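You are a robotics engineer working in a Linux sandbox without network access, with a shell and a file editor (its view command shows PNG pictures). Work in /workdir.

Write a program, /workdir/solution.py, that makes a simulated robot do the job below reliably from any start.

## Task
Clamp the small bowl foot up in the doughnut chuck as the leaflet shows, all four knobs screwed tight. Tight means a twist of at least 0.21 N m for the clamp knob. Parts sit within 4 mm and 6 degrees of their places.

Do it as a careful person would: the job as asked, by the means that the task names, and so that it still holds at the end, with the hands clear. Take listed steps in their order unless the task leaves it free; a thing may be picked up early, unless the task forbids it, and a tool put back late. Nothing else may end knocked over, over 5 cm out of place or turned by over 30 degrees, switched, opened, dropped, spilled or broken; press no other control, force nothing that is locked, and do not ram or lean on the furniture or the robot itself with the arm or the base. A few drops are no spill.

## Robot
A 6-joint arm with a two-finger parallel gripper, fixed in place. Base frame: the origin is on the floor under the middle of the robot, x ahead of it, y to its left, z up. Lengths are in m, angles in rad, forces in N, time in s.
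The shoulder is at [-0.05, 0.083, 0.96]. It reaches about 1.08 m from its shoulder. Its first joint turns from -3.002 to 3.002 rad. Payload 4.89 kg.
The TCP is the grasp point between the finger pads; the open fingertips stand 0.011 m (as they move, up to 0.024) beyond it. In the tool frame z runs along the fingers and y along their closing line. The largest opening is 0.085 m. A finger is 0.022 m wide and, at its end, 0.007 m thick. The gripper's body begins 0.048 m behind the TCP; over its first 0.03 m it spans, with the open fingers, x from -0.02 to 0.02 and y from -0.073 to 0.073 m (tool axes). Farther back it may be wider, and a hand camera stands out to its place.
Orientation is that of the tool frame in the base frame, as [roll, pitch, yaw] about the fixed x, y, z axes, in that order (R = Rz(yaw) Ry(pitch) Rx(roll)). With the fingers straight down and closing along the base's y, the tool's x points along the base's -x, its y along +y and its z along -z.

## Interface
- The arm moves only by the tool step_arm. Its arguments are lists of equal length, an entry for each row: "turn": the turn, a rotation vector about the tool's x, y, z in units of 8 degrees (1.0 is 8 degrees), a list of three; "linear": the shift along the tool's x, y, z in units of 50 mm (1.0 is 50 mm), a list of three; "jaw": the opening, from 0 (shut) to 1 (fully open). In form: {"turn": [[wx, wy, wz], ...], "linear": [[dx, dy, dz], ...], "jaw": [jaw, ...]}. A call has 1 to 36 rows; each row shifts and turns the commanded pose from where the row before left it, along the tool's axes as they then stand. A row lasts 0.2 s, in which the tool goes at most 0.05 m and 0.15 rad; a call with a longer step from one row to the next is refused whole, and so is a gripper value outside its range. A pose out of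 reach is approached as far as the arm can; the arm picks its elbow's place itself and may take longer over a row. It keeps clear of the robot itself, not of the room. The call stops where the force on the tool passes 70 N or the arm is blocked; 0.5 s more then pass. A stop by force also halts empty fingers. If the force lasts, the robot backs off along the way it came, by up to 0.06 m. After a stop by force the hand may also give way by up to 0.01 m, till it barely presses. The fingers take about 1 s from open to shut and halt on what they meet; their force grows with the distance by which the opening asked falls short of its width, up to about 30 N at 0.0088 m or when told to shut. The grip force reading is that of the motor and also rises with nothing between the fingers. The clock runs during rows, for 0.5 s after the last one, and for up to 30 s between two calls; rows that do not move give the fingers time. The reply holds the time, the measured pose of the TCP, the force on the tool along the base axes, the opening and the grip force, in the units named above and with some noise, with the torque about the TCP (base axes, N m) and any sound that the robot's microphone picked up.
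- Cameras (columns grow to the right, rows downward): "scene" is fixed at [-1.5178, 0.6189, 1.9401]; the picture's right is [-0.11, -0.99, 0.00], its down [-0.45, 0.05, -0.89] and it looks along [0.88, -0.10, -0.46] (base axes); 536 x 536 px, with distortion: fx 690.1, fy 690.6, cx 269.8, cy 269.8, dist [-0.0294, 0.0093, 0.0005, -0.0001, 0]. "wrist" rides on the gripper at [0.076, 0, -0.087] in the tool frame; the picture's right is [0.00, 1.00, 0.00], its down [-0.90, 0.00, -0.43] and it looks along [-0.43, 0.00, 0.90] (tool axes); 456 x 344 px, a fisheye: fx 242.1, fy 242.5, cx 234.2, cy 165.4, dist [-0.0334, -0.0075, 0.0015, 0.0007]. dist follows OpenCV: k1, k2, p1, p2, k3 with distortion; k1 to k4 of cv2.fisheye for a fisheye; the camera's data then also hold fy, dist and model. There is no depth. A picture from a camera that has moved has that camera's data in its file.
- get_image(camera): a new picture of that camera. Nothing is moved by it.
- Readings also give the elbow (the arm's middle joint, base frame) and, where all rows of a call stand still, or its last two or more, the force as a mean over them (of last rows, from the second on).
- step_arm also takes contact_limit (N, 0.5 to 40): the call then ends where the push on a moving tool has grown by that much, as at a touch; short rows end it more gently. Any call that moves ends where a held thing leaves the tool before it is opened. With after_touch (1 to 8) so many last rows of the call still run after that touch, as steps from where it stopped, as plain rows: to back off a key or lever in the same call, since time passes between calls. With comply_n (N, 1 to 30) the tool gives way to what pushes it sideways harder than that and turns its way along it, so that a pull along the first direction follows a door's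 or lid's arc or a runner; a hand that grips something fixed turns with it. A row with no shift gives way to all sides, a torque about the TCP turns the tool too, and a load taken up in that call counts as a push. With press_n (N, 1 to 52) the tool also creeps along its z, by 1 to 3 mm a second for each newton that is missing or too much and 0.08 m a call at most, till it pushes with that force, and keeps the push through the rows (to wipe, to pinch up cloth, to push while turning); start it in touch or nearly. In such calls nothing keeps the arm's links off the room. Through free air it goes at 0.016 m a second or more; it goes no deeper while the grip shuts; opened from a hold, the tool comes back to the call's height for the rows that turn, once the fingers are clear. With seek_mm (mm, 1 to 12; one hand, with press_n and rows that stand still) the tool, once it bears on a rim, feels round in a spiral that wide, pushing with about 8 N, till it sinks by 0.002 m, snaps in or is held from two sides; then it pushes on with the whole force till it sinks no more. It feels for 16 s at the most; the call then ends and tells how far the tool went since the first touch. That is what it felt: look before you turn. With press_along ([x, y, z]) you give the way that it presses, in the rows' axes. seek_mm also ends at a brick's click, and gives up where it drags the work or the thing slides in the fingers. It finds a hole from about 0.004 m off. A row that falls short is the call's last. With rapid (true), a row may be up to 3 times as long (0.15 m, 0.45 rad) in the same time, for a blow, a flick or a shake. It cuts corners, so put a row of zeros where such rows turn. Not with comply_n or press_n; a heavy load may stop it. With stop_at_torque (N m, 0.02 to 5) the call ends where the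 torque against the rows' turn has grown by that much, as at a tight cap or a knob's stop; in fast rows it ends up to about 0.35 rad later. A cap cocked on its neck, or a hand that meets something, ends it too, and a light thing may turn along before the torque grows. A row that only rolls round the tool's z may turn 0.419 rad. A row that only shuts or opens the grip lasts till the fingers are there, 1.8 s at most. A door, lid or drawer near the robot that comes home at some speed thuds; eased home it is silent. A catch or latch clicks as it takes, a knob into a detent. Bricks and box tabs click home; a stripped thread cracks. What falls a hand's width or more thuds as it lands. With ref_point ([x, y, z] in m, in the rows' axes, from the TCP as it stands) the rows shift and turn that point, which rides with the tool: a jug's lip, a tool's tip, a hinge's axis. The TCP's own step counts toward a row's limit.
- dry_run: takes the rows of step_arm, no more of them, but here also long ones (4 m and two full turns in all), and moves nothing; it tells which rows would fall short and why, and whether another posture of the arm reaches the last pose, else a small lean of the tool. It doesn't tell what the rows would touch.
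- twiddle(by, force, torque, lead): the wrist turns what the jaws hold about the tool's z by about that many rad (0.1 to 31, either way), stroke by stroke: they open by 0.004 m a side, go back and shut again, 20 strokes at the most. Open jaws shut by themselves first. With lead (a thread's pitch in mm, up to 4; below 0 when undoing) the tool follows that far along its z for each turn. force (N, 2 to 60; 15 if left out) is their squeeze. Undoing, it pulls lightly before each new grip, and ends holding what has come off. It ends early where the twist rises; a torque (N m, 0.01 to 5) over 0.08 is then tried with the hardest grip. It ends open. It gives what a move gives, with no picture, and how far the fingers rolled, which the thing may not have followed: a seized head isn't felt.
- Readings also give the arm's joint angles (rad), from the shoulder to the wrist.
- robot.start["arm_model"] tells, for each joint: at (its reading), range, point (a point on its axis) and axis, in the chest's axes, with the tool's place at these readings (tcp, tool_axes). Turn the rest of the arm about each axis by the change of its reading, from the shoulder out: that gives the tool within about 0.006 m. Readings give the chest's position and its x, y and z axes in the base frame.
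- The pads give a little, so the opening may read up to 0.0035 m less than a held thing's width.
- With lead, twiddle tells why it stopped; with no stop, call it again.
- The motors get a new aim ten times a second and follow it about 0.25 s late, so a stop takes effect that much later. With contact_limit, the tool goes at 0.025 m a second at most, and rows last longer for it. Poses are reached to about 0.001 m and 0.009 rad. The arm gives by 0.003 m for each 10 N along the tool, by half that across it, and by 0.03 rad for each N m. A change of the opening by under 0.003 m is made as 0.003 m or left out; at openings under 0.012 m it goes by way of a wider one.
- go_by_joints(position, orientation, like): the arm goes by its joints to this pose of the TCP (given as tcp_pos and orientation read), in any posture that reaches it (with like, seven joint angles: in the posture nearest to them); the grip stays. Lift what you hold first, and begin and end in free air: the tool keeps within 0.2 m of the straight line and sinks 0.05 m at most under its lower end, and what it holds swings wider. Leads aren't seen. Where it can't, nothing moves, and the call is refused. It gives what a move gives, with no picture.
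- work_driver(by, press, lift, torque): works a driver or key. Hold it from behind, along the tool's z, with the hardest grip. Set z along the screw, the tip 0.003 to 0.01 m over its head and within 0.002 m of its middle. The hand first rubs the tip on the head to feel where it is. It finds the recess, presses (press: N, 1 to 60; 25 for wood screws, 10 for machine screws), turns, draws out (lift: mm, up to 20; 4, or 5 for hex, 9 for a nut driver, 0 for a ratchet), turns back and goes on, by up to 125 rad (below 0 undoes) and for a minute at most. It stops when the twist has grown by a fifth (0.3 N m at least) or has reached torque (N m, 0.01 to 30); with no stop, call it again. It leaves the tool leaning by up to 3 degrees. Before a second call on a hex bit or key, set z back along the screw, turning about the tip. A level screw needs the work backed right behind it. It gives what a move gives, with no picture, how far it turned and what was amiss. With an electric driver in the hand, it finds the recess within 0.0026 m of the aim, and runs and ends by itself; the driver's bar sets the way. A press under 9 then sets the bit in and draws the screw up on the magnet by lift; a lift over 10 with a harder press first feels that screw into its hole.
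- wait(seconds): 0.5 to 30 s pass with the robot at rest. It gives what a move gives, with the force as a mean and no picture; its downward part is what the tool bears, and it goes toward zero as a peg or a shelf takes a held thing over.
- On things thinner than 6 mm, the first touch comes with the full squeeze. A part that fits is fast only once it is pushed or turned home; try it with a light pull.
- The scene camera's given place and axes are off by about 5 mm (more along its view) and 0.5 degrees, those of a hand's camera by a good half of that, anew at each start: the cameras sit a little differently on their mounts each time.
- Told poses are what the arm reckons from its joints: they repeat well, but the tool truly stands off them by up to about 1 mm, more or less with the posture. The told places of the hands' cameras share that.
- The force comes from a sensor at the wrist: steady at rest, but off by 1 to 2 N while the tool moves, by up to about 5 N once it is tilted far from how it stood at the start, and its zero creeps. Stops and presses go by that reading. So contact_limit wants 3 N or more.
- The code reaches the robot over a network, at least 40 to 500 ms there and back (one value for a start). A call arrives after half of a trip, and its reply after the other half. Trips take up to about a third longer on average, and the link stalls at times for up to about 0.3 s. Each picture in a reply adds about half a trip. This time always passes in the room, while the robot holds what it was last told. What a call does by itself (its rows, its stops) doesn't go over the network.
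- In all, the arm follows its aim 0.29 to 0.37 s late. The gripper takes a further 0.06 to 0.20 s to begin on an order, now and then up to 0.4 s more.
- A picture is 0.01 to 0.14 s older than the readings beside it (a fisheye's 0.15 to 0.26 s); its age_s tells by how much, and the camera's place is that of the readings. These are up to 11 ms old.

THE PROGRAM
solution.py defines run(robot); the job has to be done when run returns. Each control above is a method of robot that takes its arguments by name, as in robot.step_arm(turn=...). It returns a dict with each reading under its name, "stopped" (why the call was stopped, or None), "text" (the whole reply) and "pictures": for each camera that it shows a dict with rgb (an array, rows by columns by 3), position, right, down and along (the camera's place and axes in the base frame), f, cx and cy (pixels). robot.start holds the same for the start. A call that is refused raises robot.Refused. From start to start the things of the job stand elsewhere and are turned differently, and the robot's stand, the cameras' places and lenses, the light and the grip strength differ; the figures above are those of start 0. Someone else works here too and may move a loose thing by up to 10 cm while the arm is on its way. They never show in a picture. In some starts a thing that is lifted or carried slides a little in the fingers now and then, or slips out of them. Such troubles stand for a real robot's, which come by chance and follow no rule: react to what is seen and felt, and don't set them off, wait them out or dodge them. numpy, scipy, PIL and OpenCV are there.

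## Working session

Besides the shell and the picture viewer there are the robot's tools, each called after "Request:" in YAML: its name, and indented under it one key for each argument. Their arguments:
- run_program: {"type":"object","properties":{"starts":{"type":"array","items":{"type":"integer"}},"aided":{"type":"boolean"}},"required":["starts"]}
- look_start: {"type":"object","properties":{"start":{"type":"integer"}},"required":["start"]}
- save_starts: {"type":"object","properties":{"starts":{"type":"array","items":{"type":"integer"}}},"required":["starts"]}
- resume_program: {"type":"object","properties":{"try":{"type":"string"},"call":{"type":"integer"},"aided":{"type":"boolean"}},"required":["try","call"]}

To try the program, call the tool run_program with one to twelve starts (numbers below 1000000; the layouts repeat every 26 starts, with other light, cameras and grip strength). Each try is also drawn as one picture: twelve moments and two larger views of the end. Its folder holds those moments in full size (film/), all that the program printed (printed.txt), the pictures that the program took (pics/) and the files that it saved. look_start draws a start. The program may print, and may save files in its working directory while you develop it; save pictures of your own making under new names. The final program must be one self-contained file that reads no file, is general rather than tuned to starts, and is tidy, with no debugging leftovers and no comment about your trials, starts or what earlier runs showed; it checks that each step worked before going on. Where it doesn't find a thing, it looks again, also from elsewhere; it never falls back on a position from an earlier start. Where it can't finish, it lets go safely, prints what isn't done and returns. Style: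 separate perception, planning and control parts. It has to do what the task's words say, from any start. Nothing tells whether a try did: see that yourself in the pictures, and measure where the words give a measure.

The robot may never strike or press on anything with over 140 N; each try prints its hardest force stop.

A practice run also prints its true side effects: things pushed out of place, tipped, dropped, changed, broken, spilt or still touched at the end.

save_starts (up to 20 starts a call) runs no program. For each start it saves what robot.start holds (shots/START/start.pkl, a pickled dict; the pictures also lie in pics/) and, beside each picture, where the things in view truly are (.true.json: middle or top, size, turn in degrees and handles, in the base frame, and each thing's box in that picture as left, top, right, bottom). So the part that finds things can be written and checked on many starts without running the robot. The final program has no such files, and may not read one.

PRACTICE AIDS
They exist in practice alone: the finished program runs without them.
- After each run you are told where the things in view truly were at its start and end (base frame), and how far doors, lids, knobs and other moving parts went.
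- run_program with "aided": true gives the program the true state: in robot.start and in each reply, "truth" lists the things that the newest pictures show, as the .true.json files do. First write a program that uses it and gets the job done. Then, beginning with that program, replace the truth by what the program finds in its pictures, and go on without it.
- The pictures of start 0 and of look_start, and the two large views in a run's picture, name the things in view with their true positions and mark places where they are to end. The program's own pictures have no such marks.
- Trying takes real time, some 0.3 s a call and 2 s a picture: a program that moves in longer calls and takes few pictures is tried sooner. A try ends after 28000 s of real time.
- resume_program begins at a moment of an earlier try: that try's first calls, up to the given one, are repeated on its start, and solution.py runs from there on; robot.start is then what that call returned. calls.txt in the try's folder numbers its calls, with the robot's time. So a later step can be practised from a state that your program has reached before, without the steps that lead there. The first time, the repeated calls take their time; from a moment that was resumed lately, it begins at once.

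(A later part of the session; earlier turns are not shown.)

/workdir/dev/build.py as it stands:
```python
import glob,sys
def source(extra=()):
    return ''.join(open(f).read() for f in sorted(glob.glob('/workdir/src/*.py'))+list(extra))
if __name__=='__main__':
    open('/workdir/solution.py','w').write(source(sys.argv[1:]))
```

Request:
resume_program:
  try: "046_start10416"
  call: 27

```text
start 10416: the program ran to its end; ended at 189 s after 46 calls; force stops 0; side effects: none; picture: runs/050_start10416/film.png
truly, at the start (base frame, m): centring block middle [0.931, 0.362, 0.76], turned -71.0 degrees; rim pad middle [0.294, 0.826, 0.744], turned 66.0 degrees; small tenoned bowl middle [0.606, 0.257, 0.77], turned -50.0 degrees; cork collar middle [0.16, 0.708, 0.744], turned -164.0 degrees; clamp ring middle [0.397, 0.625, 0.746], turned -30.0 degrees; stop sleeve middle [0.686, 0.177, 0.771], turned -39.0 degrees; stop sleeve middle [0.723, 0.111, 0.771], turned -94.0 degrees; stop sleeve middle [0.796, 0.386, 0.771], turned -81.0 degrees; stop sleeve middle [0.735, 0.185, 0.771], turned 170.0 degrees; clamp knob middle [0.485, 0.495, 0.749], turned 150.0 degrees; clamp knob middle [0.461, 0.367, 0.749], turned -79.0 degrees; clamp knob middle [0.269, 0.519, 0.749], turned 126.0 degrees; shaft guide middle [0.091, 0.822, 0.744], turned -45.0 degrees; mill spring middle [0.027, 0.843, 0.748], turned -45.0 degrees; ring burr middle [-0.005, 0.896, 0.749], turned -45.0 degrees; brass spacer middle [0.098, 0.899, 0.744], turned -45.0 degrees
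truly, at the end (base frame, m): centring block middle [0.585, 0.446, 0.816], turned -27.0 degrees; rim pad middle [0.294, 0.826, 0.744], turned 66.0 degrees; small tenoned bowl middle [0.606, 0.257, 0.77], turned -50.0 degrees; cork collar middle [0.16, 0.708, 0.744], turned -164.0 degrees; clamp ring middle [0.397, 0.625, 0.746], turned -30.0 degrees; stop sleeve middle [0.686, 0.177, 0.771], turned -39.0 degrees; stop sleeve middle [0.723, 0.111, 0.771], turned -94.0 degrees; stop sleeve middle [0.796, 0.386, 0.771], turned -81.0 degrees; stop sleeve middle [0.735, 0.185, 0.771], turned 170.0 degrees; clamp knob middle [0.723, 0.351, 0.749], turned -63.0 degrees; clamp knob middle [0.416, 0.468, 0.749], turned -135.0 degrees; clamp knob middle [0.461, 0.367, 0.749], turned -79.0 degrees; clamp knob middle [0.269, 0.519, 0.749], turned 126.0 degrees; doughnut chuck leaflet middle [0.704, 0.618, 0.887], turned -45.0 degrees
[46] seated centring block
[46] end division by zero
calls 46 pics 8 cpu 13
```

```bash
cd /workdir && sed -n 19,45p runs/050_start10416/log.txt | cut -c1-170; rm -rf dev/src_v8; cp -r src dev/src_v8; python3 dev/build.py dev/hook.py
```

```text
 16  106.0    step 9 {'contact_limit': 10} [0.4083 0.4603 0.8008] gap 0.0439 F [-0.4  0.8 -0.9]    
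 16  106.0 TAKE clamp knob [ 0.098 -0.003  0.009] tilt 0 lean 0 yaw 0 seats False cost 0.0264
 17  118.1    step 21  [0.665  0.5221 0.8379] gap 0.0439 F [-0.1 -0.4  0. ]    
 18  118.1 LOOK 3 take
 18  118.1 ADJ [0. 0. 0.] 
 19  120.1    step 3  [0.665  0.5221 0.838 ] gap 0.0439 F [-0.3 -0.8  0.4]    
 20  124.4    step 18 {'contact_limit': 6} [0.6654 0.5221 0.7684] gap 0.0439 F [-0.3 -0.4  0. ]    
 21  126.2    step 3  [0.6653 0.5223 0.7676] gap 0.0317 F [ 0.  -0.7  0.4]    
 22  127.7    step 4 {'contact_limit': 15} [0.6648 0.5221 0.7797] gap 0.0317 F [-0.7 -1.1 -0.8]    
 23  132.1    step 18 {'contact_limit': 15} [0.7214 0.4789 0.7796] gap 0.0317 F [ 0.2 -0.7 -0.6]    
 24  133.8    step 5  [0.721  0.4786 0.838 ] gap 0.0317 F [-0.6 -0.5 -0.9]    
 25  133.8 LOOK 4 check_load
 25  133.8 HELD clamp knob moved [ 0.   0.1 -1.1] hits 30 share 0.60 tilt 0.0 yaw 0.0 
 26  137.7    step 14  [0.7311 0.3588 0.7989] gap 0.0317 F [-0.4 -0.5  0.1]    
 27  140.4    step 19 {'contact_limit': 4.0} [0.7313 0.3589 0.7674] gap 0.0317 F [-0.6 -0.2  0.6] in row 11: the force on the tool changed by as much as was asked; t   
 28  141.9    step 3  [0.7313 0.3589 0.7674] gap 0.0432 F [-0.3 -0.2  0.1]    
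 29  144.5    step 9 {'contact_limit': 10} [0.7313 0.359  0.8   ] gap 0.0432 F [-0.3 -0.1 -0.2]    
 29  144.5 TAKE centring block [ 0.184 -0.305  0.02 ] tilt 0 lean 24 yaw -45 seats True cost 0.0087
 30  151.9    step 20  [0.8964 0.3612 0.8607] gap 0.0432 F [ 0.  -0.2 -0.8]    
 31  151.9 LOOK 5 take
 31  151.9 ADJ [-0.8  0.9  0. ] 
 32  153.9    step 3  [0.8953 0.3623 0.8607] gap 0.0432 F [ 0.  -0.6 -0.9]    
 33  158.3    step 18 {'contact_limit': 6} [0.9246 0.3618 0.7964] gap 0.0432 F [ 0.  -0.9 -0.8]    
 34  160.0    step 3  [0.9245 0.3619 0.7965] gap 0.0320 F [-0.2 -0.4  0. ]    
 35  162.0    step 6 {'contact_limit': 15} [0.9245 0.3619 0.8163] gap 0.0320 F [ 0.  -0.8 -2.7]    
 36  163.7    step 5  [0.9247 0.362  0.8662] gap 0.0320 F [ 0.2 -0.1 -2.2]    
 37  163.7 LOOK 6 check_load
```

Request:
run_program:
  starts: [13011,13017,13016,13018,13010,13015,13025,13001,13007,13005,13020,13024]

```text
start 13011: the program ran to its end; ended at 10 s after 6 calls; force stops 0; side effects: none; picture: runs/051_start13011/film.png
truly, at the start (base frame, m): centring block middle [0.184, -0.75, 0.76], turned -137.0 degrees; rim pad middle [0.723, -0.255, 0.744], turned 9.0 degrees; small tenoned bowl middle [0.073, -0.576, 0.77], turned 4.0 degrees; cork collar middle [0.62, -0.11, 0.744], turned 155.0 degrees; clamp ring middle [0.44, -0.383, 0.746], turned -125.0 degrees; stop sleeve middle [0.156, -0.648, 0.771], turned 124.0 degrees; stop sleeve middle [0.151, -0.839, 0.771], turned 70.0 degrees; stop sleeve middle [0.111, -0.707, 0.771], turned -73.0 degrees; stop sleeve middle [-0.017, -0.652, 0.771], turned -46.0 degrees; clamp knob middle [0.195, -0.514, 0.749], turned 42.0 degrees; clamp knob middle [0.26, -0.344, 0.749], turned -100.0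 degrees; clamp knob middle [0.649, -0.427, 0.749], turned -125.0 degrees; clamp knob middle [0.433, -0.173, 0.749], turned -103.0 degrees
truly, at the end (base frame, m): centring block middle [0.184, -0.75, 0.76], turned -137.0 degrees; rim pad middle [0.723, -0.255, 0.744], turned 9.0 degrees; small tenoned bowl middle [0.073, -0.576, 0.77], turned 4.0 degrees; cork collar middle [0.62, -0.11, 0.744], turned 155.0 degrees; clamp ring middle [0.44, -0.383, 0.746], turned -125.0 degrees; stop sleeve middle [0.156, -0.648, 0.771], turned 124.0 degrees; stop sleeve middle [0.151, -0.839, 0.771], turned 70.0 degrees; stop sleeve middle [0.111, -0.707, 0.771], turned -73.0 degrees; stop sleeve middle [-0.017, -0.652, 0.771], turned -46.0 degrees; clamp knob middle [0.195, -0.514, 0.749], turned 42.0 degrees; clamp knob middle [0.26, -0.344, 0.749], turned -100.0 degrees; clamp knob middle [0.649, -0.427, 0.749], turned -125.0 degrees; clamp knob middle [0.433, -0.173, 0.749], turned -103.0 degrees
[2] Trying again: the arm fell short of its pose.
[4] Trying again: the arm fell short of its pose.
[6] Stopped: the arm fell short of its pose. Not done: centring block, rim pad, bowl, cork collar, stop sleeve, clamp ring, clamp knob.
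calls 6 pics 0 cpu 0

start 13017: the program ran to its end; ended at 1531 s after 320 calls; force stops 0; side effects: none; picture: runs/051_start13017/film.png
truly, at the start (base frame, m): centring block middle [0.991, 0.425, 0.76], turned -178.0 degrees; rim pad middle [0.484, 0.875, 0.744], turned 148.0 degrees; small tenoned bowl middle [0.805, 0.332, 0.77], turned 159.0 degrees; cork collar middle [0.31, 0.829, 0.744], turned -23.0 degrees; clamp ring middle [0.547, 0.66, 0.746], turned -46.0 degrees; stop sleeve middle [0.977, 0.303, 0.771], turned -141.0 degrees; stop sleeve middle [0.613, 0.38, 0.771], turned -44.0 degrees; stop sleeve middle [0.885, 0.159, 0.771], turned 52.0 degrees; stop sleeve middle [0.891, 0.247, 0.771], turned -49.0 degrees; clamp knob middle [0.428, 0.74, 0.749], turned -80.0 degrees; clamp knob middle [0.347, 0.582, 0.749], turned 59.0 degrees; clamp knob middle [0.356, 0.743, 0.749], turned -138.0 degrees; clamp knob middle [0.424, 0.576, 0.749], turned -175.0 degrees
truly, at the end (base frame, m): rim pad middle [0.692, 0.481, 0.8], turned 150.0 degrees; small tenoned bowl middle [0.692, 0.483, 0.834], turned 159.0 degrees; cork collar middle [0.693, 0.484, 0.854], turned -20.0 degrees; clamp ring middle [0.691, 0.483, 0.864], turned -45.0 degrees; stop sleeve middle [0.613, 0.483, 0.827], turned -111.0 degrees; stop sleeve middle [0.691, 0.562, 0.827], turned 22.0 degrees; stop sleeve middle [0.692, 0.404, 0.827], turned 11.0 degrees; clamp knob middle [0.613, 0.482, 0.88], turned -142.0 degrees; clamp knob middle [0.692, 0.403, 0.88], turned -23.0 degrees; clamp knob middle [0.771, 0.482, 0.88], turned -163.0 degrees; clamp knob middle [0.692, 0.561, 0.88], turned 161.0 degrees; doughnut chuck leaflet middle [0.799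, 0.661, 0.887], turned -45.0 degrees
[100] Trying again: the part left the fingers.
[267] Trying again: the fingers shut to 0 mm instead of 32 mm.
[320] Done: the bowl is clamped and all four knobs are tight.
calls 320 pics 67 cpu 66

start 13016: the program ran to its end; ended at 1474 s after 325 calls; force stops 0; side effects: none; picture: runs/051_start13016/film.png
truly, at the start (base frame, m): centring block middle [0.931, 0.362, 0.76], turned -71.0 degrees; rim pad middle [0.294, 0.826, 0.744], turned 66.0 degrees; small tenoned bowl middle [0.606, 0.257, 0.77], turned -50.0 degrees; cork collar middle [0.16, 0.708, 0.744], turned -164.0 degrees; clamp ring middle [0.397, 0.625, 0.746], turned -30.0 degrees; stop sleeve middle [0.686, 0.177, 0.771], turned -39.0 degrees; stop sleeve middle [0.723, 0.111, 0.771], turned -94.0 degrees; stop sleeve middle [0.796, 0.386, 0.771], turned -81.0 degrees; stop sleeve middle [0.735, 0.185, 0.771], turned 170.0 degrees; clamp knob middle [0.485, 0.495, 0.749], turned 150.0 degrees; clamp knob middle [0.461, 0.367, 0.749], turned -79.0 degrees; clamp knob middle [0.269, 0.519, 0.749], turned 126.0 degrees
truly, at the end (base frame, m): rim pad middle [0.586, 0.446, 0.8], turned 70.0 degrees; small tenoned bowl middle [0.586, 0.447, 0.834], turned -50.0 degrees; cork collar middle [0.585, 0.448, 0.854], turned -165.0 degrees; clamp ring middle [0.585, 0.447, 0.864], turned -45.0 degrees; stop sleeve middle [0.507, 0.447, 0.827], turned -64.0 degrees; stop sleeve middle [0.586, 0.527, 0.827], turned -50.0 degrees; stop sleeve middle [0.585, 0.368, 0.827], turned -176.0 degrees; clamp knob middle [0.585, 0.368, 0.88], turned -96.0 degrees; clamp knob middle [0.664, 0.447, 0.88], turned 142.0 degrees; clamp knob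 middle [0.506, 0.447, 0.88], turned -151.0 degrees; clamp knob middle [0.585, 0.526, 0.88], turned 46.0 degrees; doughnut chuck leaflet middle [0.704, 0.618, 0.887], turned -45.0 degrees
[177] Trying again: the hand touched something on its way.
[325] Done: the bowl is clamped and all four knobs are tight.
calls 325 pics 66 cpu 66

start 13018: the program ran to its end; ended at 1407 s after 294 calls; force stops 0; side effects: none; picture: runs/051_start13018/film.png
truly, at the start (base frame, m): centring block middle [0.779, 0.291, 0.76], turned -135.0 degrees; rim pad middle [0.419, 0.771, 0.744], turned 35.0 degrees; small tenoned bowl middle [0.613, 0.217, 0.77], turned 47.0 degrees; cork collar middle [0.286, 0.682, 0.744], turned -89.0 degrees; clamp ring middle [0.549, 0.505, 0.746], turned -135.0 degrees; stop sleeve middle [0.898, 0.251, 0.771], turned 96.0 degrees; stop sleeve middle [0.844, 0.114, 0.771], turned 13.0 degrees; stop sleeve middle [0.915, 0.363, 0.771], turned 106.0 degrees; stop sleeve middle [0.857, 0.186, 0.771], turned 120.0 degrees; clamp knob middle [0.516, 0.337, 0.749], turned -166.0 degrees; clamp knob middle [0.412, 0.403, 0.749], turned 31.0 degrees; clamp knob middle [0.395, 0.597, 0.749], turned -148.0 degrees; clamp knob middle [0.337, 0.556, 0.749], turned -156.0 degrees
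truly, at the end (base frame, m): rim pad middle [0.656, 0.376, 0.8], turned 37.0 degrees; small tenoned bowl middle [0.657, 0.377, 0.834], turned 47.0 degrees; cork collar middle [0.656, 0.377, 0.854], turned -86.0 degrees; clamp ring middle [0.657, 0.376, 0.864], turned -135.0 degrees; stop sleeve middle [0.656, 0.455, 0.827], turned 126.0 degrees; stop sleeve middle [0.656, 0.297, 0.827], turned 58.0 degrees; stop sleeve middle [0.577, 0.376, 0.827], turned 45.0 degrees; clamp knob middle [0.656, 0.297, 0.88], turned 144.0 degrees; clamp knob middle [0.577, 0.376, 0.88], turned -9.0 degrees; clamp knob middle [0.735, 0.376, 0.88], turned -173.0 degrees; clamp knob middle [0.656, 0.455, 0.88], turned 163.0 degrees; doughnut chuck leaflet middle [0.764, 0.555, 0.887], turned -45.0 degrees
[70] Trying again: the fingers shut to 0 mm instead of 23 mm.
[294] Done: the bowl is clamped and all four knobs are tight.
calls 294 pics 59 cpu 57

start 13010: the program ran to its end; ended at 1507 s after 329 calls; force stops 0; side effects: none; picture: runs/051_start13010/film.png
truly, at the start (base frame, m): centring block middle [0.566, -0.676, 0.76], turned -132.0 degrees; rim pad middle [1.069, -0.253, 0.744], turned 145.0 degrees; small tenoned bowl middle [0.415, -0.617, 0.77], turned -113.0 degrees; cork collar middle [0.975, -0.107, 0.744], turned -161.0 degrees; clamp ring middle [0.838, -0.335, 0.746], turned -37.0 degrees; stop sleeve middle [0.519, -0.557, 0.771], turned 38.0 degrees; stop sleeve middle [0.64, -0.622, 0.771], turned -93.0 degrees; stop sleeve middle [0.523, -0.763, 0.771], turned -68.0 degrees; stop sleeve middle [0.448, -0.743, 0.771], turned -36.0 degrees; clamp knob middle [0.496, -0.469, 0.749], turned 122.0 degrees; clamp knob middle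 [0.728, -0.226, 0.749], turned -13.0 degrees; clamp knob middle [0.674, -0.372, 0.749], turned -132.0 degrees; clamp knob middle [0.886, -0.174, 0.749], turned -162.0 degrees
truly, at the end (base frame, m): rim pad middle [0.659, -0.515, 0.8], turned -140.0 degrees; small tenoned bowl middle [0.658, -0.515, 0.834], turned -113.0 degrees; cork collar middle [0.658, -0.516, 0.854], turned -136.0 degrees; clamp ring middle [0.659, -0.515, 0.864], turned -45.0 degrees; stop sleeve middle [0.737, -0.515, 0.827], turned 53.0 degrees; stop sleeve middle [0.58, -0.515, 0.827], turned 7.0 degrees; stop sleeve middle [0.659, -0.436, 0.827], turned 8.0 degrees; clamp knob middle [0.738, -0.515, 0.88], turned 78.0 degrees; clamp knob middle [0.58, -0.515, 0.88], turned -36.0 degrees; clamp knob middle [0.659, -0.594, 0.88], turned 159.0 degrees; clamp knob middle [0.659, -0.436, 0.88], turned 168.0 degrees; doughnut chuck leaflet middle [0.837, -0.623, 0.887], turned -134.0 degrees
[99] Trying again: the fingers shut to 0 mm instead of 23 mm.
[329] Done: the bowl is clamped and all four knobs are tight.
calls 329 pics 63 cpu 63

start 13015: the program ran to its end; ended at 1447 s after 306 calls; force stops 0; side effects: none; picture: runs/051_start13015/film.png
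truly, at the start (base frame, m): centring block middle [0.985, 0.443, 0.76], turned -106.0 degrees; rim pad middle [0.374, 0.89, 0.744], turned -63.0 degrees; small tenoned bowl middle [0.607, 0.368, 0.77], turned 95.0 degrees; cork collar middle [0.234, 0.782, 0.744], turned 130.0 degrees; clamp ring middle [0.553, 0.669, 0.746], turned 134.0 degrees; stop sleeve middle [0.921, 0.286, 0.771], turned -57.0 degrees; stop sleeve middle [0.756, 0.388, 0.771], turned 129.0 degrees; stop sleeve middle [0.761, 0.183, 0.771], turned 93.0 degrees; stop sleeve middle [0.846, 0.242, 0.771], turned -118.0 degrees; clamp knob middle [0.466, 0.524, 0.749], turned -167.0 degrees; clamp knob middle [0.501, 0.471, 0.749], turned -23.0 degrees; clamp knob middle [0.437, 0.756, 0.749], turned 8.0 degrees; clamp knob middle [0.358, 0.677, 0.749], turned 96.0 degrees
truly, at the end (base frame, m): rim pad middle [0.657, 0.517, 0.8], turned -30.0 degrees; small tenoned bowl middle [0.657, 0.518, 0.834], turned 95.0 degrees; cork collar middle [0.656, 0.519, 0.854], turned 130.0 degrees; clamp ring middle [0.656, 0.517, 0.864], turned 135.0 degrees; stop sleeve middle [0.657, 0.597, 0.827], turned -87.0 degrees; stop sleeve middle [0.577, 0.517, 0.827], turned 108.0 degrees; stop sleeve middle [0.656, 0.438, 0.827], turned -55.0 degrees; clamp knob middle [0.735, 0.518, 0.88], turned 117.0 degrees; clamp knob middle [0.656, 0.439, 0.88], turned -106.0 degrees; clamp knob middle [0.656, 0.597, 0.88], turned -29.0 degrees; clamp knob middle [0.577, 0.518, 0.88], turned 59.0 degrees; doughnut chuck leaflet middle [0.764, 0.696, 0.887], turned -45.0 degrees
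[26] Trying again: the fingers shut to 0 mm instead of 32 mm.
[306] Done: the bowl is clamped and all four knobs are tight.
calls 306 pics 61 cpu 52

start 13025: the program ran to its end; ended at 1417 s after 309 calls; force stops 0; side effects: none; picture: runs/051_start13025/film.png
truly, at the start (base frame, m): centring block middle [1.012, 0.389, 0.76], turned -125.0 degrees; rim pad middle [0.564, 0.813, 0.744], turned -117.0 degrees; small tenoned bowl middle [0.765, 0.292, 0.77], turned -64.0 degrees; cork collar middle [0.378, 0.747, 0.744], turned 140.0 degrees; clamp ring middle [0.626, 0.569, 0.746], turned -50.0 degrees; stop sleeve middle [0.886, 0.123, 0.771], turned 18.0 degrees; stop sleeve middle [0.895, 0.208, 0.771], turned -110.0 degrees; stop sleeve middle [0.63, 0.325, 0.771], turned -36.0 degrees; stop sleeve middle [0.903, 0.263, 0.771], turned 26.0 degrees; clamp knob middle [0.506, 0.692, 0.749], turned -62.0 degrees; clamp knob middle [0.521, 0.485, 0.749], turned -33.0 degrees; clamp knob middle [0.572, 0.42, 0.749], turned -8.0 degrees; clamp knob middle [0.43, 0.628, 0.749], turned -75.0 degrees
truly, at the end (base frame, m): rim pad middle [0.727, 0.447, 0.8], turned -56.0 degrees; small tenoned bowl middle [0.727, 0.448, 0.834], turned -65.0 degrees; cork collar middle [0.726, 0.448, 0.854], turned 141.0 degrees; clamp ring middle [0.726, 0.448, 0.864], turned -45.0 degrees; stop sleeve middle [0.727, 0.527, 0.827], turned 109.0 degrees; stop sleeve middle [0.648, 0.448, 0.827], turned -95.0 degrees; stop sleeve middle [0.727, 0.368, 0.827], turned -6.0 degrees; clamp knob middle [0.727, 0.368, 0.88], turned -82.0 degrees; clamp knob middle [0.806, 0.447, 0.88], turned -106.0 degrees; clamp knob middle [0.648, 0.447,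 0.88], turned -83.0 degrees; clamp knob middle [0.727, 0.526, 0.88], turned -152.0 degrees; doughnut chuck leaflet middle [0.835, 0.625, 0.887], turned -45.0 degrees
[61] Trying again: the bowl is not where it was, or something has come in its way.
[309] Done: the bowl is clamped and all four knobs are tight.
calls 309 pics 60 cpu 48

start 13001: the program ran to its end; ended at 1754 s after 416 calls; force stops 0; side effects: none; picture: runs/051_start13001/film.png
truly, at the start (base frame, m): centring block middle [0.818, 0.347, 0.76], turned -128.0 degrees; rim pad middle [0.422, 0.898, 0.744], turned -160.0 degrees; small tenoned bowl middle [0.7, 0.285, 0.77], turned -45.0 degrees; cork collar middle [0.314, 0.729, 0.744], turned -176.0 degrees; clamp ring middle [0.522, 0.631, 0.746], turned -45.0 degrees; stop sleeve middle [0.889, 0.303, 0.771], turned -138.0 degrees; stop sleeve middle [0.709, 0.157, 0.771], turned 24.0 degrees; stop sleeve middle [0.851, 0.234, 0.771], turned -8.0 degrees; stop sleeve middle [0.886, 0.19, 0.771], turned -111.0 degrees; clamp knob middle [0.472, 0.427, 0.749], turned 152.0 degrees; clamp knob middle [0.573, 0.333, 0.749], turned -151.0 degrees; clamp knob middle [0.338, 0.542, 0.749], turned 37.0 degrees; clamp knob middle [0.248, 0.846, 0.749], turned 13.0 degrees; doughnut chuck leaflet middle [0.764, 0.625, 0.887], turned -45.0 degrees
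truly, at the end (base frame, m): rim pad middle [0.657, 0.446, 0.8], turned -159.0 degrees; small tenoned bowl middle [0.657, 0.447, 0.834], turned -45.0 degrees; cork collar middle [0.656, 0.447, 0.854], turned -179.0 degrees; clamp ring middle [0.657, 0.447, 0.864], turned -45.0 degrees; stop sleeve middle [0.577, 0.446, 0.827], turned -113.0 degrees; stop sleeve middle [0.656, 0.526, 0.827], turned -19.0 degrees; stop sleeve middle [0.657, 0.368, 0.827], turned -19.0 degrees; clamp knob middle [0.577, 0.447, 0.88], turned 85.0 degrees; clamp knob middle [0.656, 0.368, 0.88], turned 123.0 degrees; clamp knob middle [0.735, 0.447, 0.88], turned -40.0 degrees; clamp knob middle [0.656, 0.526, 0.88], turned -14.0 degrees; doughnut chuck leaflet middle [0.764, 0.625, 0.887], turned -45.0 degrees
[100] Trying again: the part left the fingers.
[153] Trying again: the part left the fingers.
[197] Trying again: the part left the fingers.
[218] Trying again: the part left the fingers.
[416] Done: the bowl is clamped and all four knobs are tight.
calls 416 pics 87 cpu 102

start 13007: the program ran to its end; ended at 1528 s after 321 calls; force stops 0; side effects: none; picture: runs/051_start13007/film.png
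truly, at the start (base frame, m): centring block middle [0.646, 0.321, 0.76], turned 163.0 degrees; rim pad middle [0.327, 0.699, 0.744], turned 134.0 degrees; small tenoned bowl middle [0.527, 0.205, 0.77], turned 111.0 degrees; cork collar middle [0.236, 0.85, 0.744], turned -141.0 degrees; clamp ring middle [0.416, 0.513, 0.746], turned -36.0 degrees; stop sleeve middle [0.841, 0.264, 0.771], turned 54.0 degrees; stop sleeve middle [0.651, 0.168, 0.771], turned -46.0 degrees; stop sleeve middle [0.847, 0.443, 0.771], turned -151.0 degrees; stop sleeve middle [0.719, 0.116, 0.771], turned 46.0 degrees; clamp knob middle [0.257, 0.613, 0.749], turned 173.0 degrees; clamp knob middle [0.046, 0.708, 0.749], turned -29.0 degrees; clamp knob middle [0.277, 0.451, 0.749], turned -45.0 degrees; clamp knob middle [0.463, 0.318, 0.749], turned 53.0 degrees
truly, at the end (base frame, m): rim pad middle [0.55, 0.412, 0.8], turned 134.0 degrees; small tenoned bowl middle [0.551, 0.412, 0.834], turned 111.0 degrees; cork collar middle [0.551, 0.412, 0.854], turned -140.0 degrees; clamp ring middle [0.55, 0.411, 0.864], turned -45.0 degrees; stop sleeve middle [0.551, 0.333, 0.827], turned 129.0 degrees; stop sleeve middle [0.55, 0.491, 0.827], turned -121.0 degrees; stop sleeve middle [0.472, 0.411, 0.827], turned 76.0 degrees; clamp knob middle [0.471, 0.412, 0.88], turned 104.0 degrees; clamp knob middle [0.629, 0.412, 0.88], turned -107.0 degrees; clamp knob middle [0.55, 0.333, 0.88], turned -124.0 degrees; clamp knob middle [0.55, 0.491, 0.88], turned 32.0 degrees; doughnut chuck leaflet middle [0.613, 0.628, 0.887], turned -46.0 degrees
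[189] Trying again: the fingers shut to 0 mm instead of 32 mm.
[321] Done: the bowl is clamped and all four knobs are tight.
calls 321 pics 62 cpu 52

start 13005: the program ran to its end; ended at 1538 s after 307 calls; force stops 0; side effects: none; picture: runs/051_start13005/film.png
truly, at the start (base frame, m): centring block middle [0.881, 0.229, 0.76], turned 118.0 degrees; rim pad middle [0.44, 0.748, 0.744], turned -158.0 degrees; small tenoned bowl middle [0.713, 0.163, 0.77], turned -152.0 degrees; cork collar middle [0.286, 0.634, 0.744], turned -152.0 degrees; clamp ring middle [0.533, 0.534, 0.746], turned -44.0 degrees; stop sleeve middle [0.8, 0.066, 0.771], turned -168.0 degrees; stop sleeve middle [0.844, 0.315, 0.771], turned -35.0 degrees; stop sleeve middle [1.056, 0.304, 0.771], turned -158.0 degrees; stop sleeve middle [0.829, 0.019, 0.771], turned -86.0 degrees; clamp knob middle [0.354, 0.545, 0.749], turned 151.0 degrees; clamp knob middle [0.547, 0.354, 0.749], turned 47.0 degrees; clamp knob middle [0.429, 0.395, 0.749], turned 167.0 degrees; clamp knob middle [0.395, 0.486, 0.749], turned -27.0 degrees
truly, at the end (base frame, m): rim pad middle [0.692, 0.34, 0.8], turned -158.0 degrees; small tenoned bowl middle [0.692, 0.34, 0.834], turned -152.0 degrees; cork collar middle [0.691, 0.339, 0.854], turned -152.0 degrees; clamp ring middle [0.692, 0.341, 0.864], turned -45.0 degrees; stop sleeve middle [0.613, 0.341, 0.827], turned 131.0 degrees; stop sleeve middle [0.692, 0.419, 0.827], turned 97.0 degrees; stop sleeve middle [0.691, 0.261, 0.827], turned -40.0 degrees; clamp knob middle [0.692, 0.42, 0.88], turned 99.0 degrees; clamp knob middle [0.613, 0.341, 0.88], turned 29.0 degrees; clamp knob middle [0.692, 0.262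, 0.88], turned 143.0 degrees; clamp knob middle [0.771, 0.341, 0.88], turned -111.0 degrees; doughnut chuck leaflet middle [0.801, 0.522, 0.887], turned -46.0 degrees
[2] Trying again: the arm fell short of its pose.
[30] Trying again: the fingers shut to 0 mm instead of 32 mm.
[307] Done: the bowl is clamped and all four knobs are tight.
calls 307 pics 62 cpu 48

start 13020: the program ran to its end; ended at 1548 s after 313 calls; force stops 0; side effects: none; picture: runs/051_start13020/film.png
truly, at the start (base frame, m): centring block middle [0.318, -0.796, 0.76], turned -152.0 degrees; rim pad middle [0.769, -0.396, 0.744], turned 163.0 degrees; small tenoned bowl middle [0.221, -0.692, 0.77], turned 147.0 degrees; cork collar middle [0.68, -0.242, 0.744], turned -137.0 degrees; clamp ring middle [0.56, -0.522, 0.746], turned -135.0 degrees; stop sleeve middle [0.081, -0.903, 0.771], turned 174.0 degrees; stop sleeve middle [0.095, -0.845, 0.771], turned -85.0 degrees; stop sleeve middle [0.159, -0.786, 0.771], turned 129.0 degrees; stop sleeve middle [0.223, -0.878, 0.771], turned 171.0 degrees; clamp knob middle [0.281, -0.582, 0.749], turned 16.0 degrees; clamp knob middle [0.393, -0.495, 0.749], turned -16.0 degrees; clamp knob middle [0.399, -0.396, 0.749], turned -155.0 degrees; clamp knob middle [0.602, -0.362, 0.749], turned 156.0 degrees
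truly, at the end (base frame, m): rim pad middle [0.376, -0.657, 0.8], turned 162.0 degrees; small tenoned bowl middle [0.377, -0.656, 0.834], turned 147.0 degrees; cork collar middle [0.377, -0.656, 0.854], turned -136.0 degrees; clamp ring middle [0.376, -0.656, 0.864], turned -135.0 degrees; stop sleeve middle [0.377, -0.578, 0.827], turned -41.0 degrees; stop sleeve middle [0.455, -0.656, 0.827], turned -159.0 degrees; clamp knob middle [0.376, -0.735, 0.88], turned -40.0 degrees; clamp knob middle [0.297, -0.656, 0.88], turned -79.0 degrees; clamp knob middle [0.455, -0.656, 0.88], turned 130.0 degrees; clamp knob middle [0.376, -0.577, 0.88], turned 100.0 degrees; doughnut chuck leaflet middle [0.555, -0.764, 0.887], turned -135.0 degrees
[34] Trying again: the fingers shut to 0 mm instead of 32 mm.
[313] Done: the bowl is clamped and all four knobs are tight.
calls 313 pics 61 cpu 44

start 13024: the program ran to its end; ended at 1533 s after 299 calls; force stops 0; side effects: none; picture: runs/051_start13024/film.png
truly, at the start (base frame, m): centring block middle [0.763, 0.356, 0.76], turned -111.0 degrees; rim pad middle [0.373, 0.755, 0.744], turned -70.0 degrees; small tenoned bowl middle [0.67, 0.212, 0.77], turned -156.0 degrees; cork collar middle [0.2, 0.69, 0.744], turned -8.0 degrees; clamp ring middle [0.514, 0.546, 0.746], turned 52.0 degrees; stop sleeve middle [0.768, 0.115, 0.771], turned -82.0 degrees; stop sleeve middle [0.563, 0.278, 0.771], turned -122.0 degrees; stop sleeve middle [0.817, 0.135, 0.771], turned -78.0 degrees; stop sleeve middle [0.917, 0.223, 0.771], turned 177.0 degrees; clamp knob middle [0.481, 0.384, 0.749], turned -133.0 degrees; clamp knob middle [0.267, 0.518, 0.749], turned 55.0 degrees; clamp knob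 middle [0.32, 0.603, 0.749], turned 112.0 degrees; clamp knob middle [0.375, 0.458, 0.749], turned 103.0 degrees
truly, at the end (base frame, m): rim pad middle [0.622, 0.412, 0.8], turned -69.0 degrees; small tenoned bowl middle [0.622, 0.412, 0.834], turned -156.0 degrees; cork collar middle [0.622, 0.412, 0.854], turned -8.0 degrees; clamp ring middle [0.621, 0.411, 0.864], turned 45.0 degrees; stop sleeve middle [0.542, 0.412, 0.827], turned -82.0 degrees; stop sleeve middle [0.621, 0.333, 0.827], turned -3.0 degrees; stop sleeve middle [0.621, 0.491, 0.827], turned 116.0 degrees; clamp knob middle [0.542, 0.412, 0.88], turned 163.0 degrees; clamp knob middle [0.621, 0.491, 0.88], turned -22.0 degrees; clamp knob middle [0.621, 0.333, 0.88], turned 93.0 degrees; clamp knob middle [0.7, 0.412, 0.88], turned 18.0 degrees; doughnut chuck leaflet middle [0.739, 0.59, 0.887], turned -45.0 degrees
[299] Done: the bowl is clamped and all four knobs are tight.
calls 299 pics 59 cpu 46
```

```bash
cd /workdir && cat runs/051_start13011/log.txt | cut -c1-1100; head -6 runs/051_start13005/log.txt | cut -c1-1100; cat src/30_kin.py; grep -n -B12 -A3 "touched something" runs/051_start13016/log.txt | cut -c1-200
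```

```text
  1    1.6    step 14  [-0.0131 -0.3877  1.1449] gap 0.0852 F [-0.2 -0.6  0.1]    
  2    3.0    step 13  [-0.0103 -0.3874  1.1441] gap 0.0852 F [ 0.1 -0.6  0.5]    
  2    3.0 SHORT [-0.2618  0.0158  0.0441] [-0.0006  0.0003 -0.8995] want [ 0.2515 -0.4032  1.1   ] [-0.5292  0.8485  0.      0.8485  0.5292  0.      0.      0.     -1.    ] time_s: 3.0 tcp_pos: [-0.0103, -0.3874, 1.1441] orientation: [3.141, 0.0, 3.028] ft_force: [0.1, -0.6, 0.5] moment: [0.08, 0.05, -0.01] finger_gap: 0.0852 gripper_force: 0.0 joint angles: [1.738, -1.484, 0.0, 1.365, -0.12, 1.571, 1.852] elbow: [0.1239, -0.4191, 0.997] out of reach, approached as far as the arm can: row 2 (row 2: the arm would meet the robot's body; short by 0.016 m and 0.052 rad) joints allow a turn about the tool's z of: [1.222, -4.887] chest position: [0.0, -0.0001, 0.96] chest axes: [[1.0, 0.0, 0.0], [0.0, 1.0, 0.0], [0.0, 0.0, 1.0]]
  2    3.0 PRINT Trying again: the arm fell short of its pose.
  3    4.7    step 23  [-0.0116 -0.3869  1.1441] gap 0.0852 F [ 0.2 -0.3 -0.4]    
  4    6.5    step 23  [-0.0116 -0.387   1.1441] gap 0.0852 F [ 0.3 -0.1 -0.3]    
  4    6.5 SHORT [ 0.0317 -0.0014 -0.0057] [-0.2355  0.2302 -1.5203] want [-0.0433 -0.3856  1.1498] [ 0.1066  0.9938 -0.033   0.9494 -0.1116 -0.2937 -0.2955  0.     -0.9553] time_s: 6.5 tcp_pos: [-0.0116, -0.387, 1.1441] orientation: [-3.14, 0.009, 2.993] ft_force: [0.3, -0.1, -0.3] moment: [0.01, 0.06, -0.01] finger_gap: 0.0852 gripper_force: 0.1 joint angles: [1.73, -1.484, 0.0, 1.365, -0.124, 1.58, 1.878] elbow: [0.1199, -0.4191, 0.9971] out of reach, approached as far as the arm can: row 4 (row 4: the arm would meet the robot's body; short by 0.001 m and 0.052 rad) joints allow a turn about the tool's z of: [0.0, -4.887] chest position: [0.0, -0.0001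, 0.96] chest axes: [[1.0, 0.0, 0.0], [0.0, 1.0, 0.0], [0.0, 0.0, 1.0]]
  4    6.5 PRINT Trying again: the arm fell short of its pose.
  5    8.2    step 23  [-0.0116 -0.387   1.1441] gap 0.0852 F [ 0.2  0.  -0.4]    
  6   10.0    step 23  [-0.0116 -0.387   1.1441] gap 0.0852 F [ 0.6 -0.5 -0.1]    
  6   10.0 SHORT [ 0.0317 -0.0014 -0.0057] [-0.2355  0.2302 -1.5203] want [-0.0433 -0.3856  1.1498] [ 0.1066  0.9938 -0.033   0.9494 -0.1116 -0.2937 -0.2955  0.     -0.9553] time_s: 10.0 tcp_pos: [-0.0116, -0.387, 1.1441] orientation: [-3.14, 0.009, 2.993] ft_force: [0.6, -0.5, -0.1] moment: [0.06, 0.1, -0.01] finger_gap: 0.0852 gripper_force: 0.0 joint angles: [1.73, -1.484, 0.0, 1.365, -0.124, 1.58, 1.878] elbow: [0.1199, -0.4191, 0.9971] out of reach, approached as far as the arm can: row 4 (row 4: the arm would meet the robot's body; short by 0.001 m and 0.052 rad) joints allow a turn about the tool's z of: [0.0, -4.887] chest position: [0.0, -0.0001, 0.96] chest axes: [[1.0, 0.0, 0.0], [0.0, 1.0, 0.0], [0.0, 0.0, 1.0]]
  6   10.0 PRINT Stopped: the arm fell short of its pose. Not done: centring block, rim pad, bowl, cork collar, stop sleeve, clamp ring, clamp knob.
  1    2.7    step 35  [0.2053 0.3639 1.0868] gap 0.0851 F [ 0.3  0.2 -0.2]    
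  2    4.2    step 31  [0.2051 0.364  1.0865] gap 0.0851 F [0.  0.3 0. ]    
  2    4.2 SHORT [ 0.6724  0.2721 -0.0135] [-0.0025  0.0013  2.5999] want [-0.4673  0.0919  1.1   ] [ 0.9812 -0.1929  0.     -0.1929 -0.9812  0.      0.      0.     -1.    ] time_s: 4.2 tcp_pos: [0.2051, 0.364, 1.0865] orientation: [3.142, -0.002, -2.794] ft_force: [0.0, 0.3, 0.0] moment: [-0.04, 0.02, 0.0] finger_gap: 0.0851 gripper_force: 0.1 joint angles: [0.843, -0.29, 0.0, 1.96, 1.669, 1.571, 0.496] elbow: [-0.026, -0.0859, 1.3672] out of reach, approached as far as the arm can: row 2 (row 2: the arm would meet the robot's body; short by 0.006 m and 0.017 rad) joints allow a turn about the tool's z of: [2.443, -3.491] chest position: [0.0, 0.0001, 0.9601] chest axes: [[1.0, 0.0, 0.0], [0.0, 1.0, 0.0], [0.0, 0.0, 1.0]]
  2    4.2 PRINT Trying again: the arm fell short of its pose.
  3    7.7    step 12  [0.2964 0.4015 1.0838] gap 0.0851 F [-0.5  0.3  0.4]    
  4    7.7 LOOK 0 sight_chuck


# -------------------------------------------------------------------- planning

class Kinematics:
    """The arm's elbow-up posture for a tool pose, from the arm model that the robot gives."""

    def __init__(self, start):
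        model = start["arm_model"]
        points = np.array(model["point"]) + start["chest position"]
        forward, left = heading(np.array([0, np.pi / 2]) + model["at"][0])
        plane = points @ np.array([forward, UP]).T
        self.shoulder = at_height(points[0], points[1, 2])
        self.upper_arm = np.linalg.norm(plane[3] - plane[1])
        self.forearm = np.linalg.norm(plane[4] - plane[3])
        self.forearm_side, self.wrist_side = (points[[4, 5]] - points[0]) @ left
        hand_axis, wrist_axis = np.array(model["axis"][6]), np.array(model["axis"][5])
        self.wrist_link = abs((points[6] - points[5]) @ wrist_axis)
        self.hand_link = (np.array(model["tcp"]) + start["chest position"] - points[5]) @ hand_axis
        self.elbow_range = (model["range"][3][0] + 0.25, model["range"][3][1] - 0.1)
        self.roll_limit = model["range"][6][1] - 0.06

    def swing(self, pose):
        """Angle of the first joint."""
        out = pose.p - self.hand_link * pose.R[:, 2] - self.shoulder
        return bearing(out) - np.arcsin(min(self.wrist_side / np.hypot(out[0], out[1]), 1.0))

    def balls(self, pose):
        """Centres and radii of balls that cover forearm and wrist; None if out of reach."""
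        hand_axis, swing = pose.R[:, 2], self.swing(pose)
        left = heading(swing + np.pi / 2)
        wrist_axis = np.cross(hand_axis, left)
        if np.linalg.norm(wrist_axis) < 0.35:
            return None
        wrist_axis = unit(wrist_axis)
        roll = np.arctan2(pose.R[:, 1] @ wrist_axis, pose.R[:, 1] @ np.cross(wrist_axis, hand_axis))
        outer = pose.p - self.hand_link * hand_axis
        middle = outer - self.wrist_link * wrist_axis
        inner = middle - (self.wrist_side - self.forearm_side) * left
        root = self.shoulder + self.forearm_side * left
        span = np.linalg.norm(inner - root)
        bend = (span ** 2 - self.upper_arm ** 2 - self.forearm ** 2) / (2 * self.upper_arm * self.forearm)
        if not np.cos(self.elbow_range[1]) < bend < np.cos(self.elbow_range[0]) or abs(roll) > self.roll_limit:
            return None
        along = (span ** 2 + self.upper_arm ** 2 - self.forearm ** 2) / (2 * span)
        line = unit(inner - root)
        elbow = root + along * line + np.sqrt(self.upper_arm ** 2 - along ** 2) * np.cross(line, left)
        # Swung far round, the arm would meet the robot's own mast, and the sooner the higher its elbow stands.
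        if not np.interp(elbow[2] - self.shoulder[2], (0.29, 0.37), (-2.1, -1.88)) < swing < 1.8:
            return None
        centres = [elbow, (elbow + inner) / 2, (elbow + 3 * inner) / 4, inner - 0.02 * left, middle, outer,
                   outer + 0.06 * hand_axis]
        return np.array(centres), np.array([0.08, 0.05, 0.05, 0.055, 0.06, 0.06, 0.048])

    def within_reach(self, pose):
        """The pose, drawn toward the shoulder as far as is needed to reach it with ease."""
        inward = unit(at_height(self.shoulder - pose.p, 0.0))
        for pull in np.arange(0, 0.3, 0.01):
            if self.balls(pose.shifted((pull - 0.02) * inward)):
                return pose.shifted(pull * inward)
        raise Trouble("the arm can't reach where it has to look from")

    def between(self, start, end, step=0.028):
        """Poses from start (left out) straight to end, eased in and out; the hand rolls the way its joint can."""
        swing = self.swing(start)
        first = swing + wrap(start.yaw - swing)
        swing += wrap(self.swing(end) - swing)
        spin = swing + wrap(end.yaw - swing) - first
        tilt = turn_vector((turn(UP * spin) @ start.R).T @ end.R)
        count = int(np.ceil(max(np.linalg.norm(end.p - start.p) / step, (abs(spin) + np.linalg.norm(tilt)) / 0.09, 1)))
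        return [Pose(start.p + part * (end.p - start.p), turn(UP * spin * part) @ start.R @ turn(tilt * part))
                for part in (1 - np.cos(np.arange(1, count + 1) / count * np.pi)) / 2]

    def through(self, corners, step=0.028):
        """Poses from the first of these corners (left out) through the others."""
        return [pose for start, end in zip(corners, corners[1:]) if not end.near(start, 0.0002, 0.001)
                for pose in self.between(start, end, step)]
218-169  427.5    step 33 {'contact_limit': 4} [0.4995 0.4428 0.8468] gap 0.0188 F [0.3 0.1 0.6] in row 33: the force on the tool changed by as much as was asked; t   
219-169  427.5 LOWER True 0.6 mm
220-170  429.0    step 3  [0.4995 0.4428 0.8468] gap 0.0308 F [ 0.  -0.1  0.3]    
221-171  436.1    step 32 {'contact_limit': 10} [0.4988 0.4425 0.9744] gap 0.0308 F [ 0.   0.5 -0.4]    
222-171  436.1 TAKE clamp ring [-0.004  0.259  0.006] tilt 0 lean 0 yaw -1 seats True cost -0.0066
223-172  441.6    step 18  [0.3528 0.669  0.8331] gap 0.0308 F [0.2 0.7 0.4]    
224-173  443.5    step 3  [0.3527 0.669  0.8331] gap 0.0725 F [0.1 0.7 0.3]    
225-174  443.5 LOOK 37 take
226-174  443.5 ADJ [-0.3 -0.2  0. ] 
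227-175  446.2    step 3  [0.3527 0.669  0.8331] gap 0.0725 F [0.2 0.7 0.4]    
228-176  450.7    step 18 {'contact_limit': 6} [0.3527 0.6695 0.7676] gap 0.0725 F [-0.5  0.9  1.8] in row 18: the force on the tool changed by as much as was asked; t   
229-177  452.9    step 8  [0.3527 0.669  0.8327] gap 0.0725 F [ 0.4  0.4 -0.4]    
230:177  452.9 PRINT Trying again: the hand touched something on its way.
231-178  455.9    step 11  [0.3877 0.6025 0.9929] gap 0.0725 F [0.5 1.  0.7]    
232-179  457.4    step 3  [0.3877 0.6024 0.9929] gap 0.0851 F [0.6 1.2 0.5]    
233-180  457.4 LOOK 38 search
```

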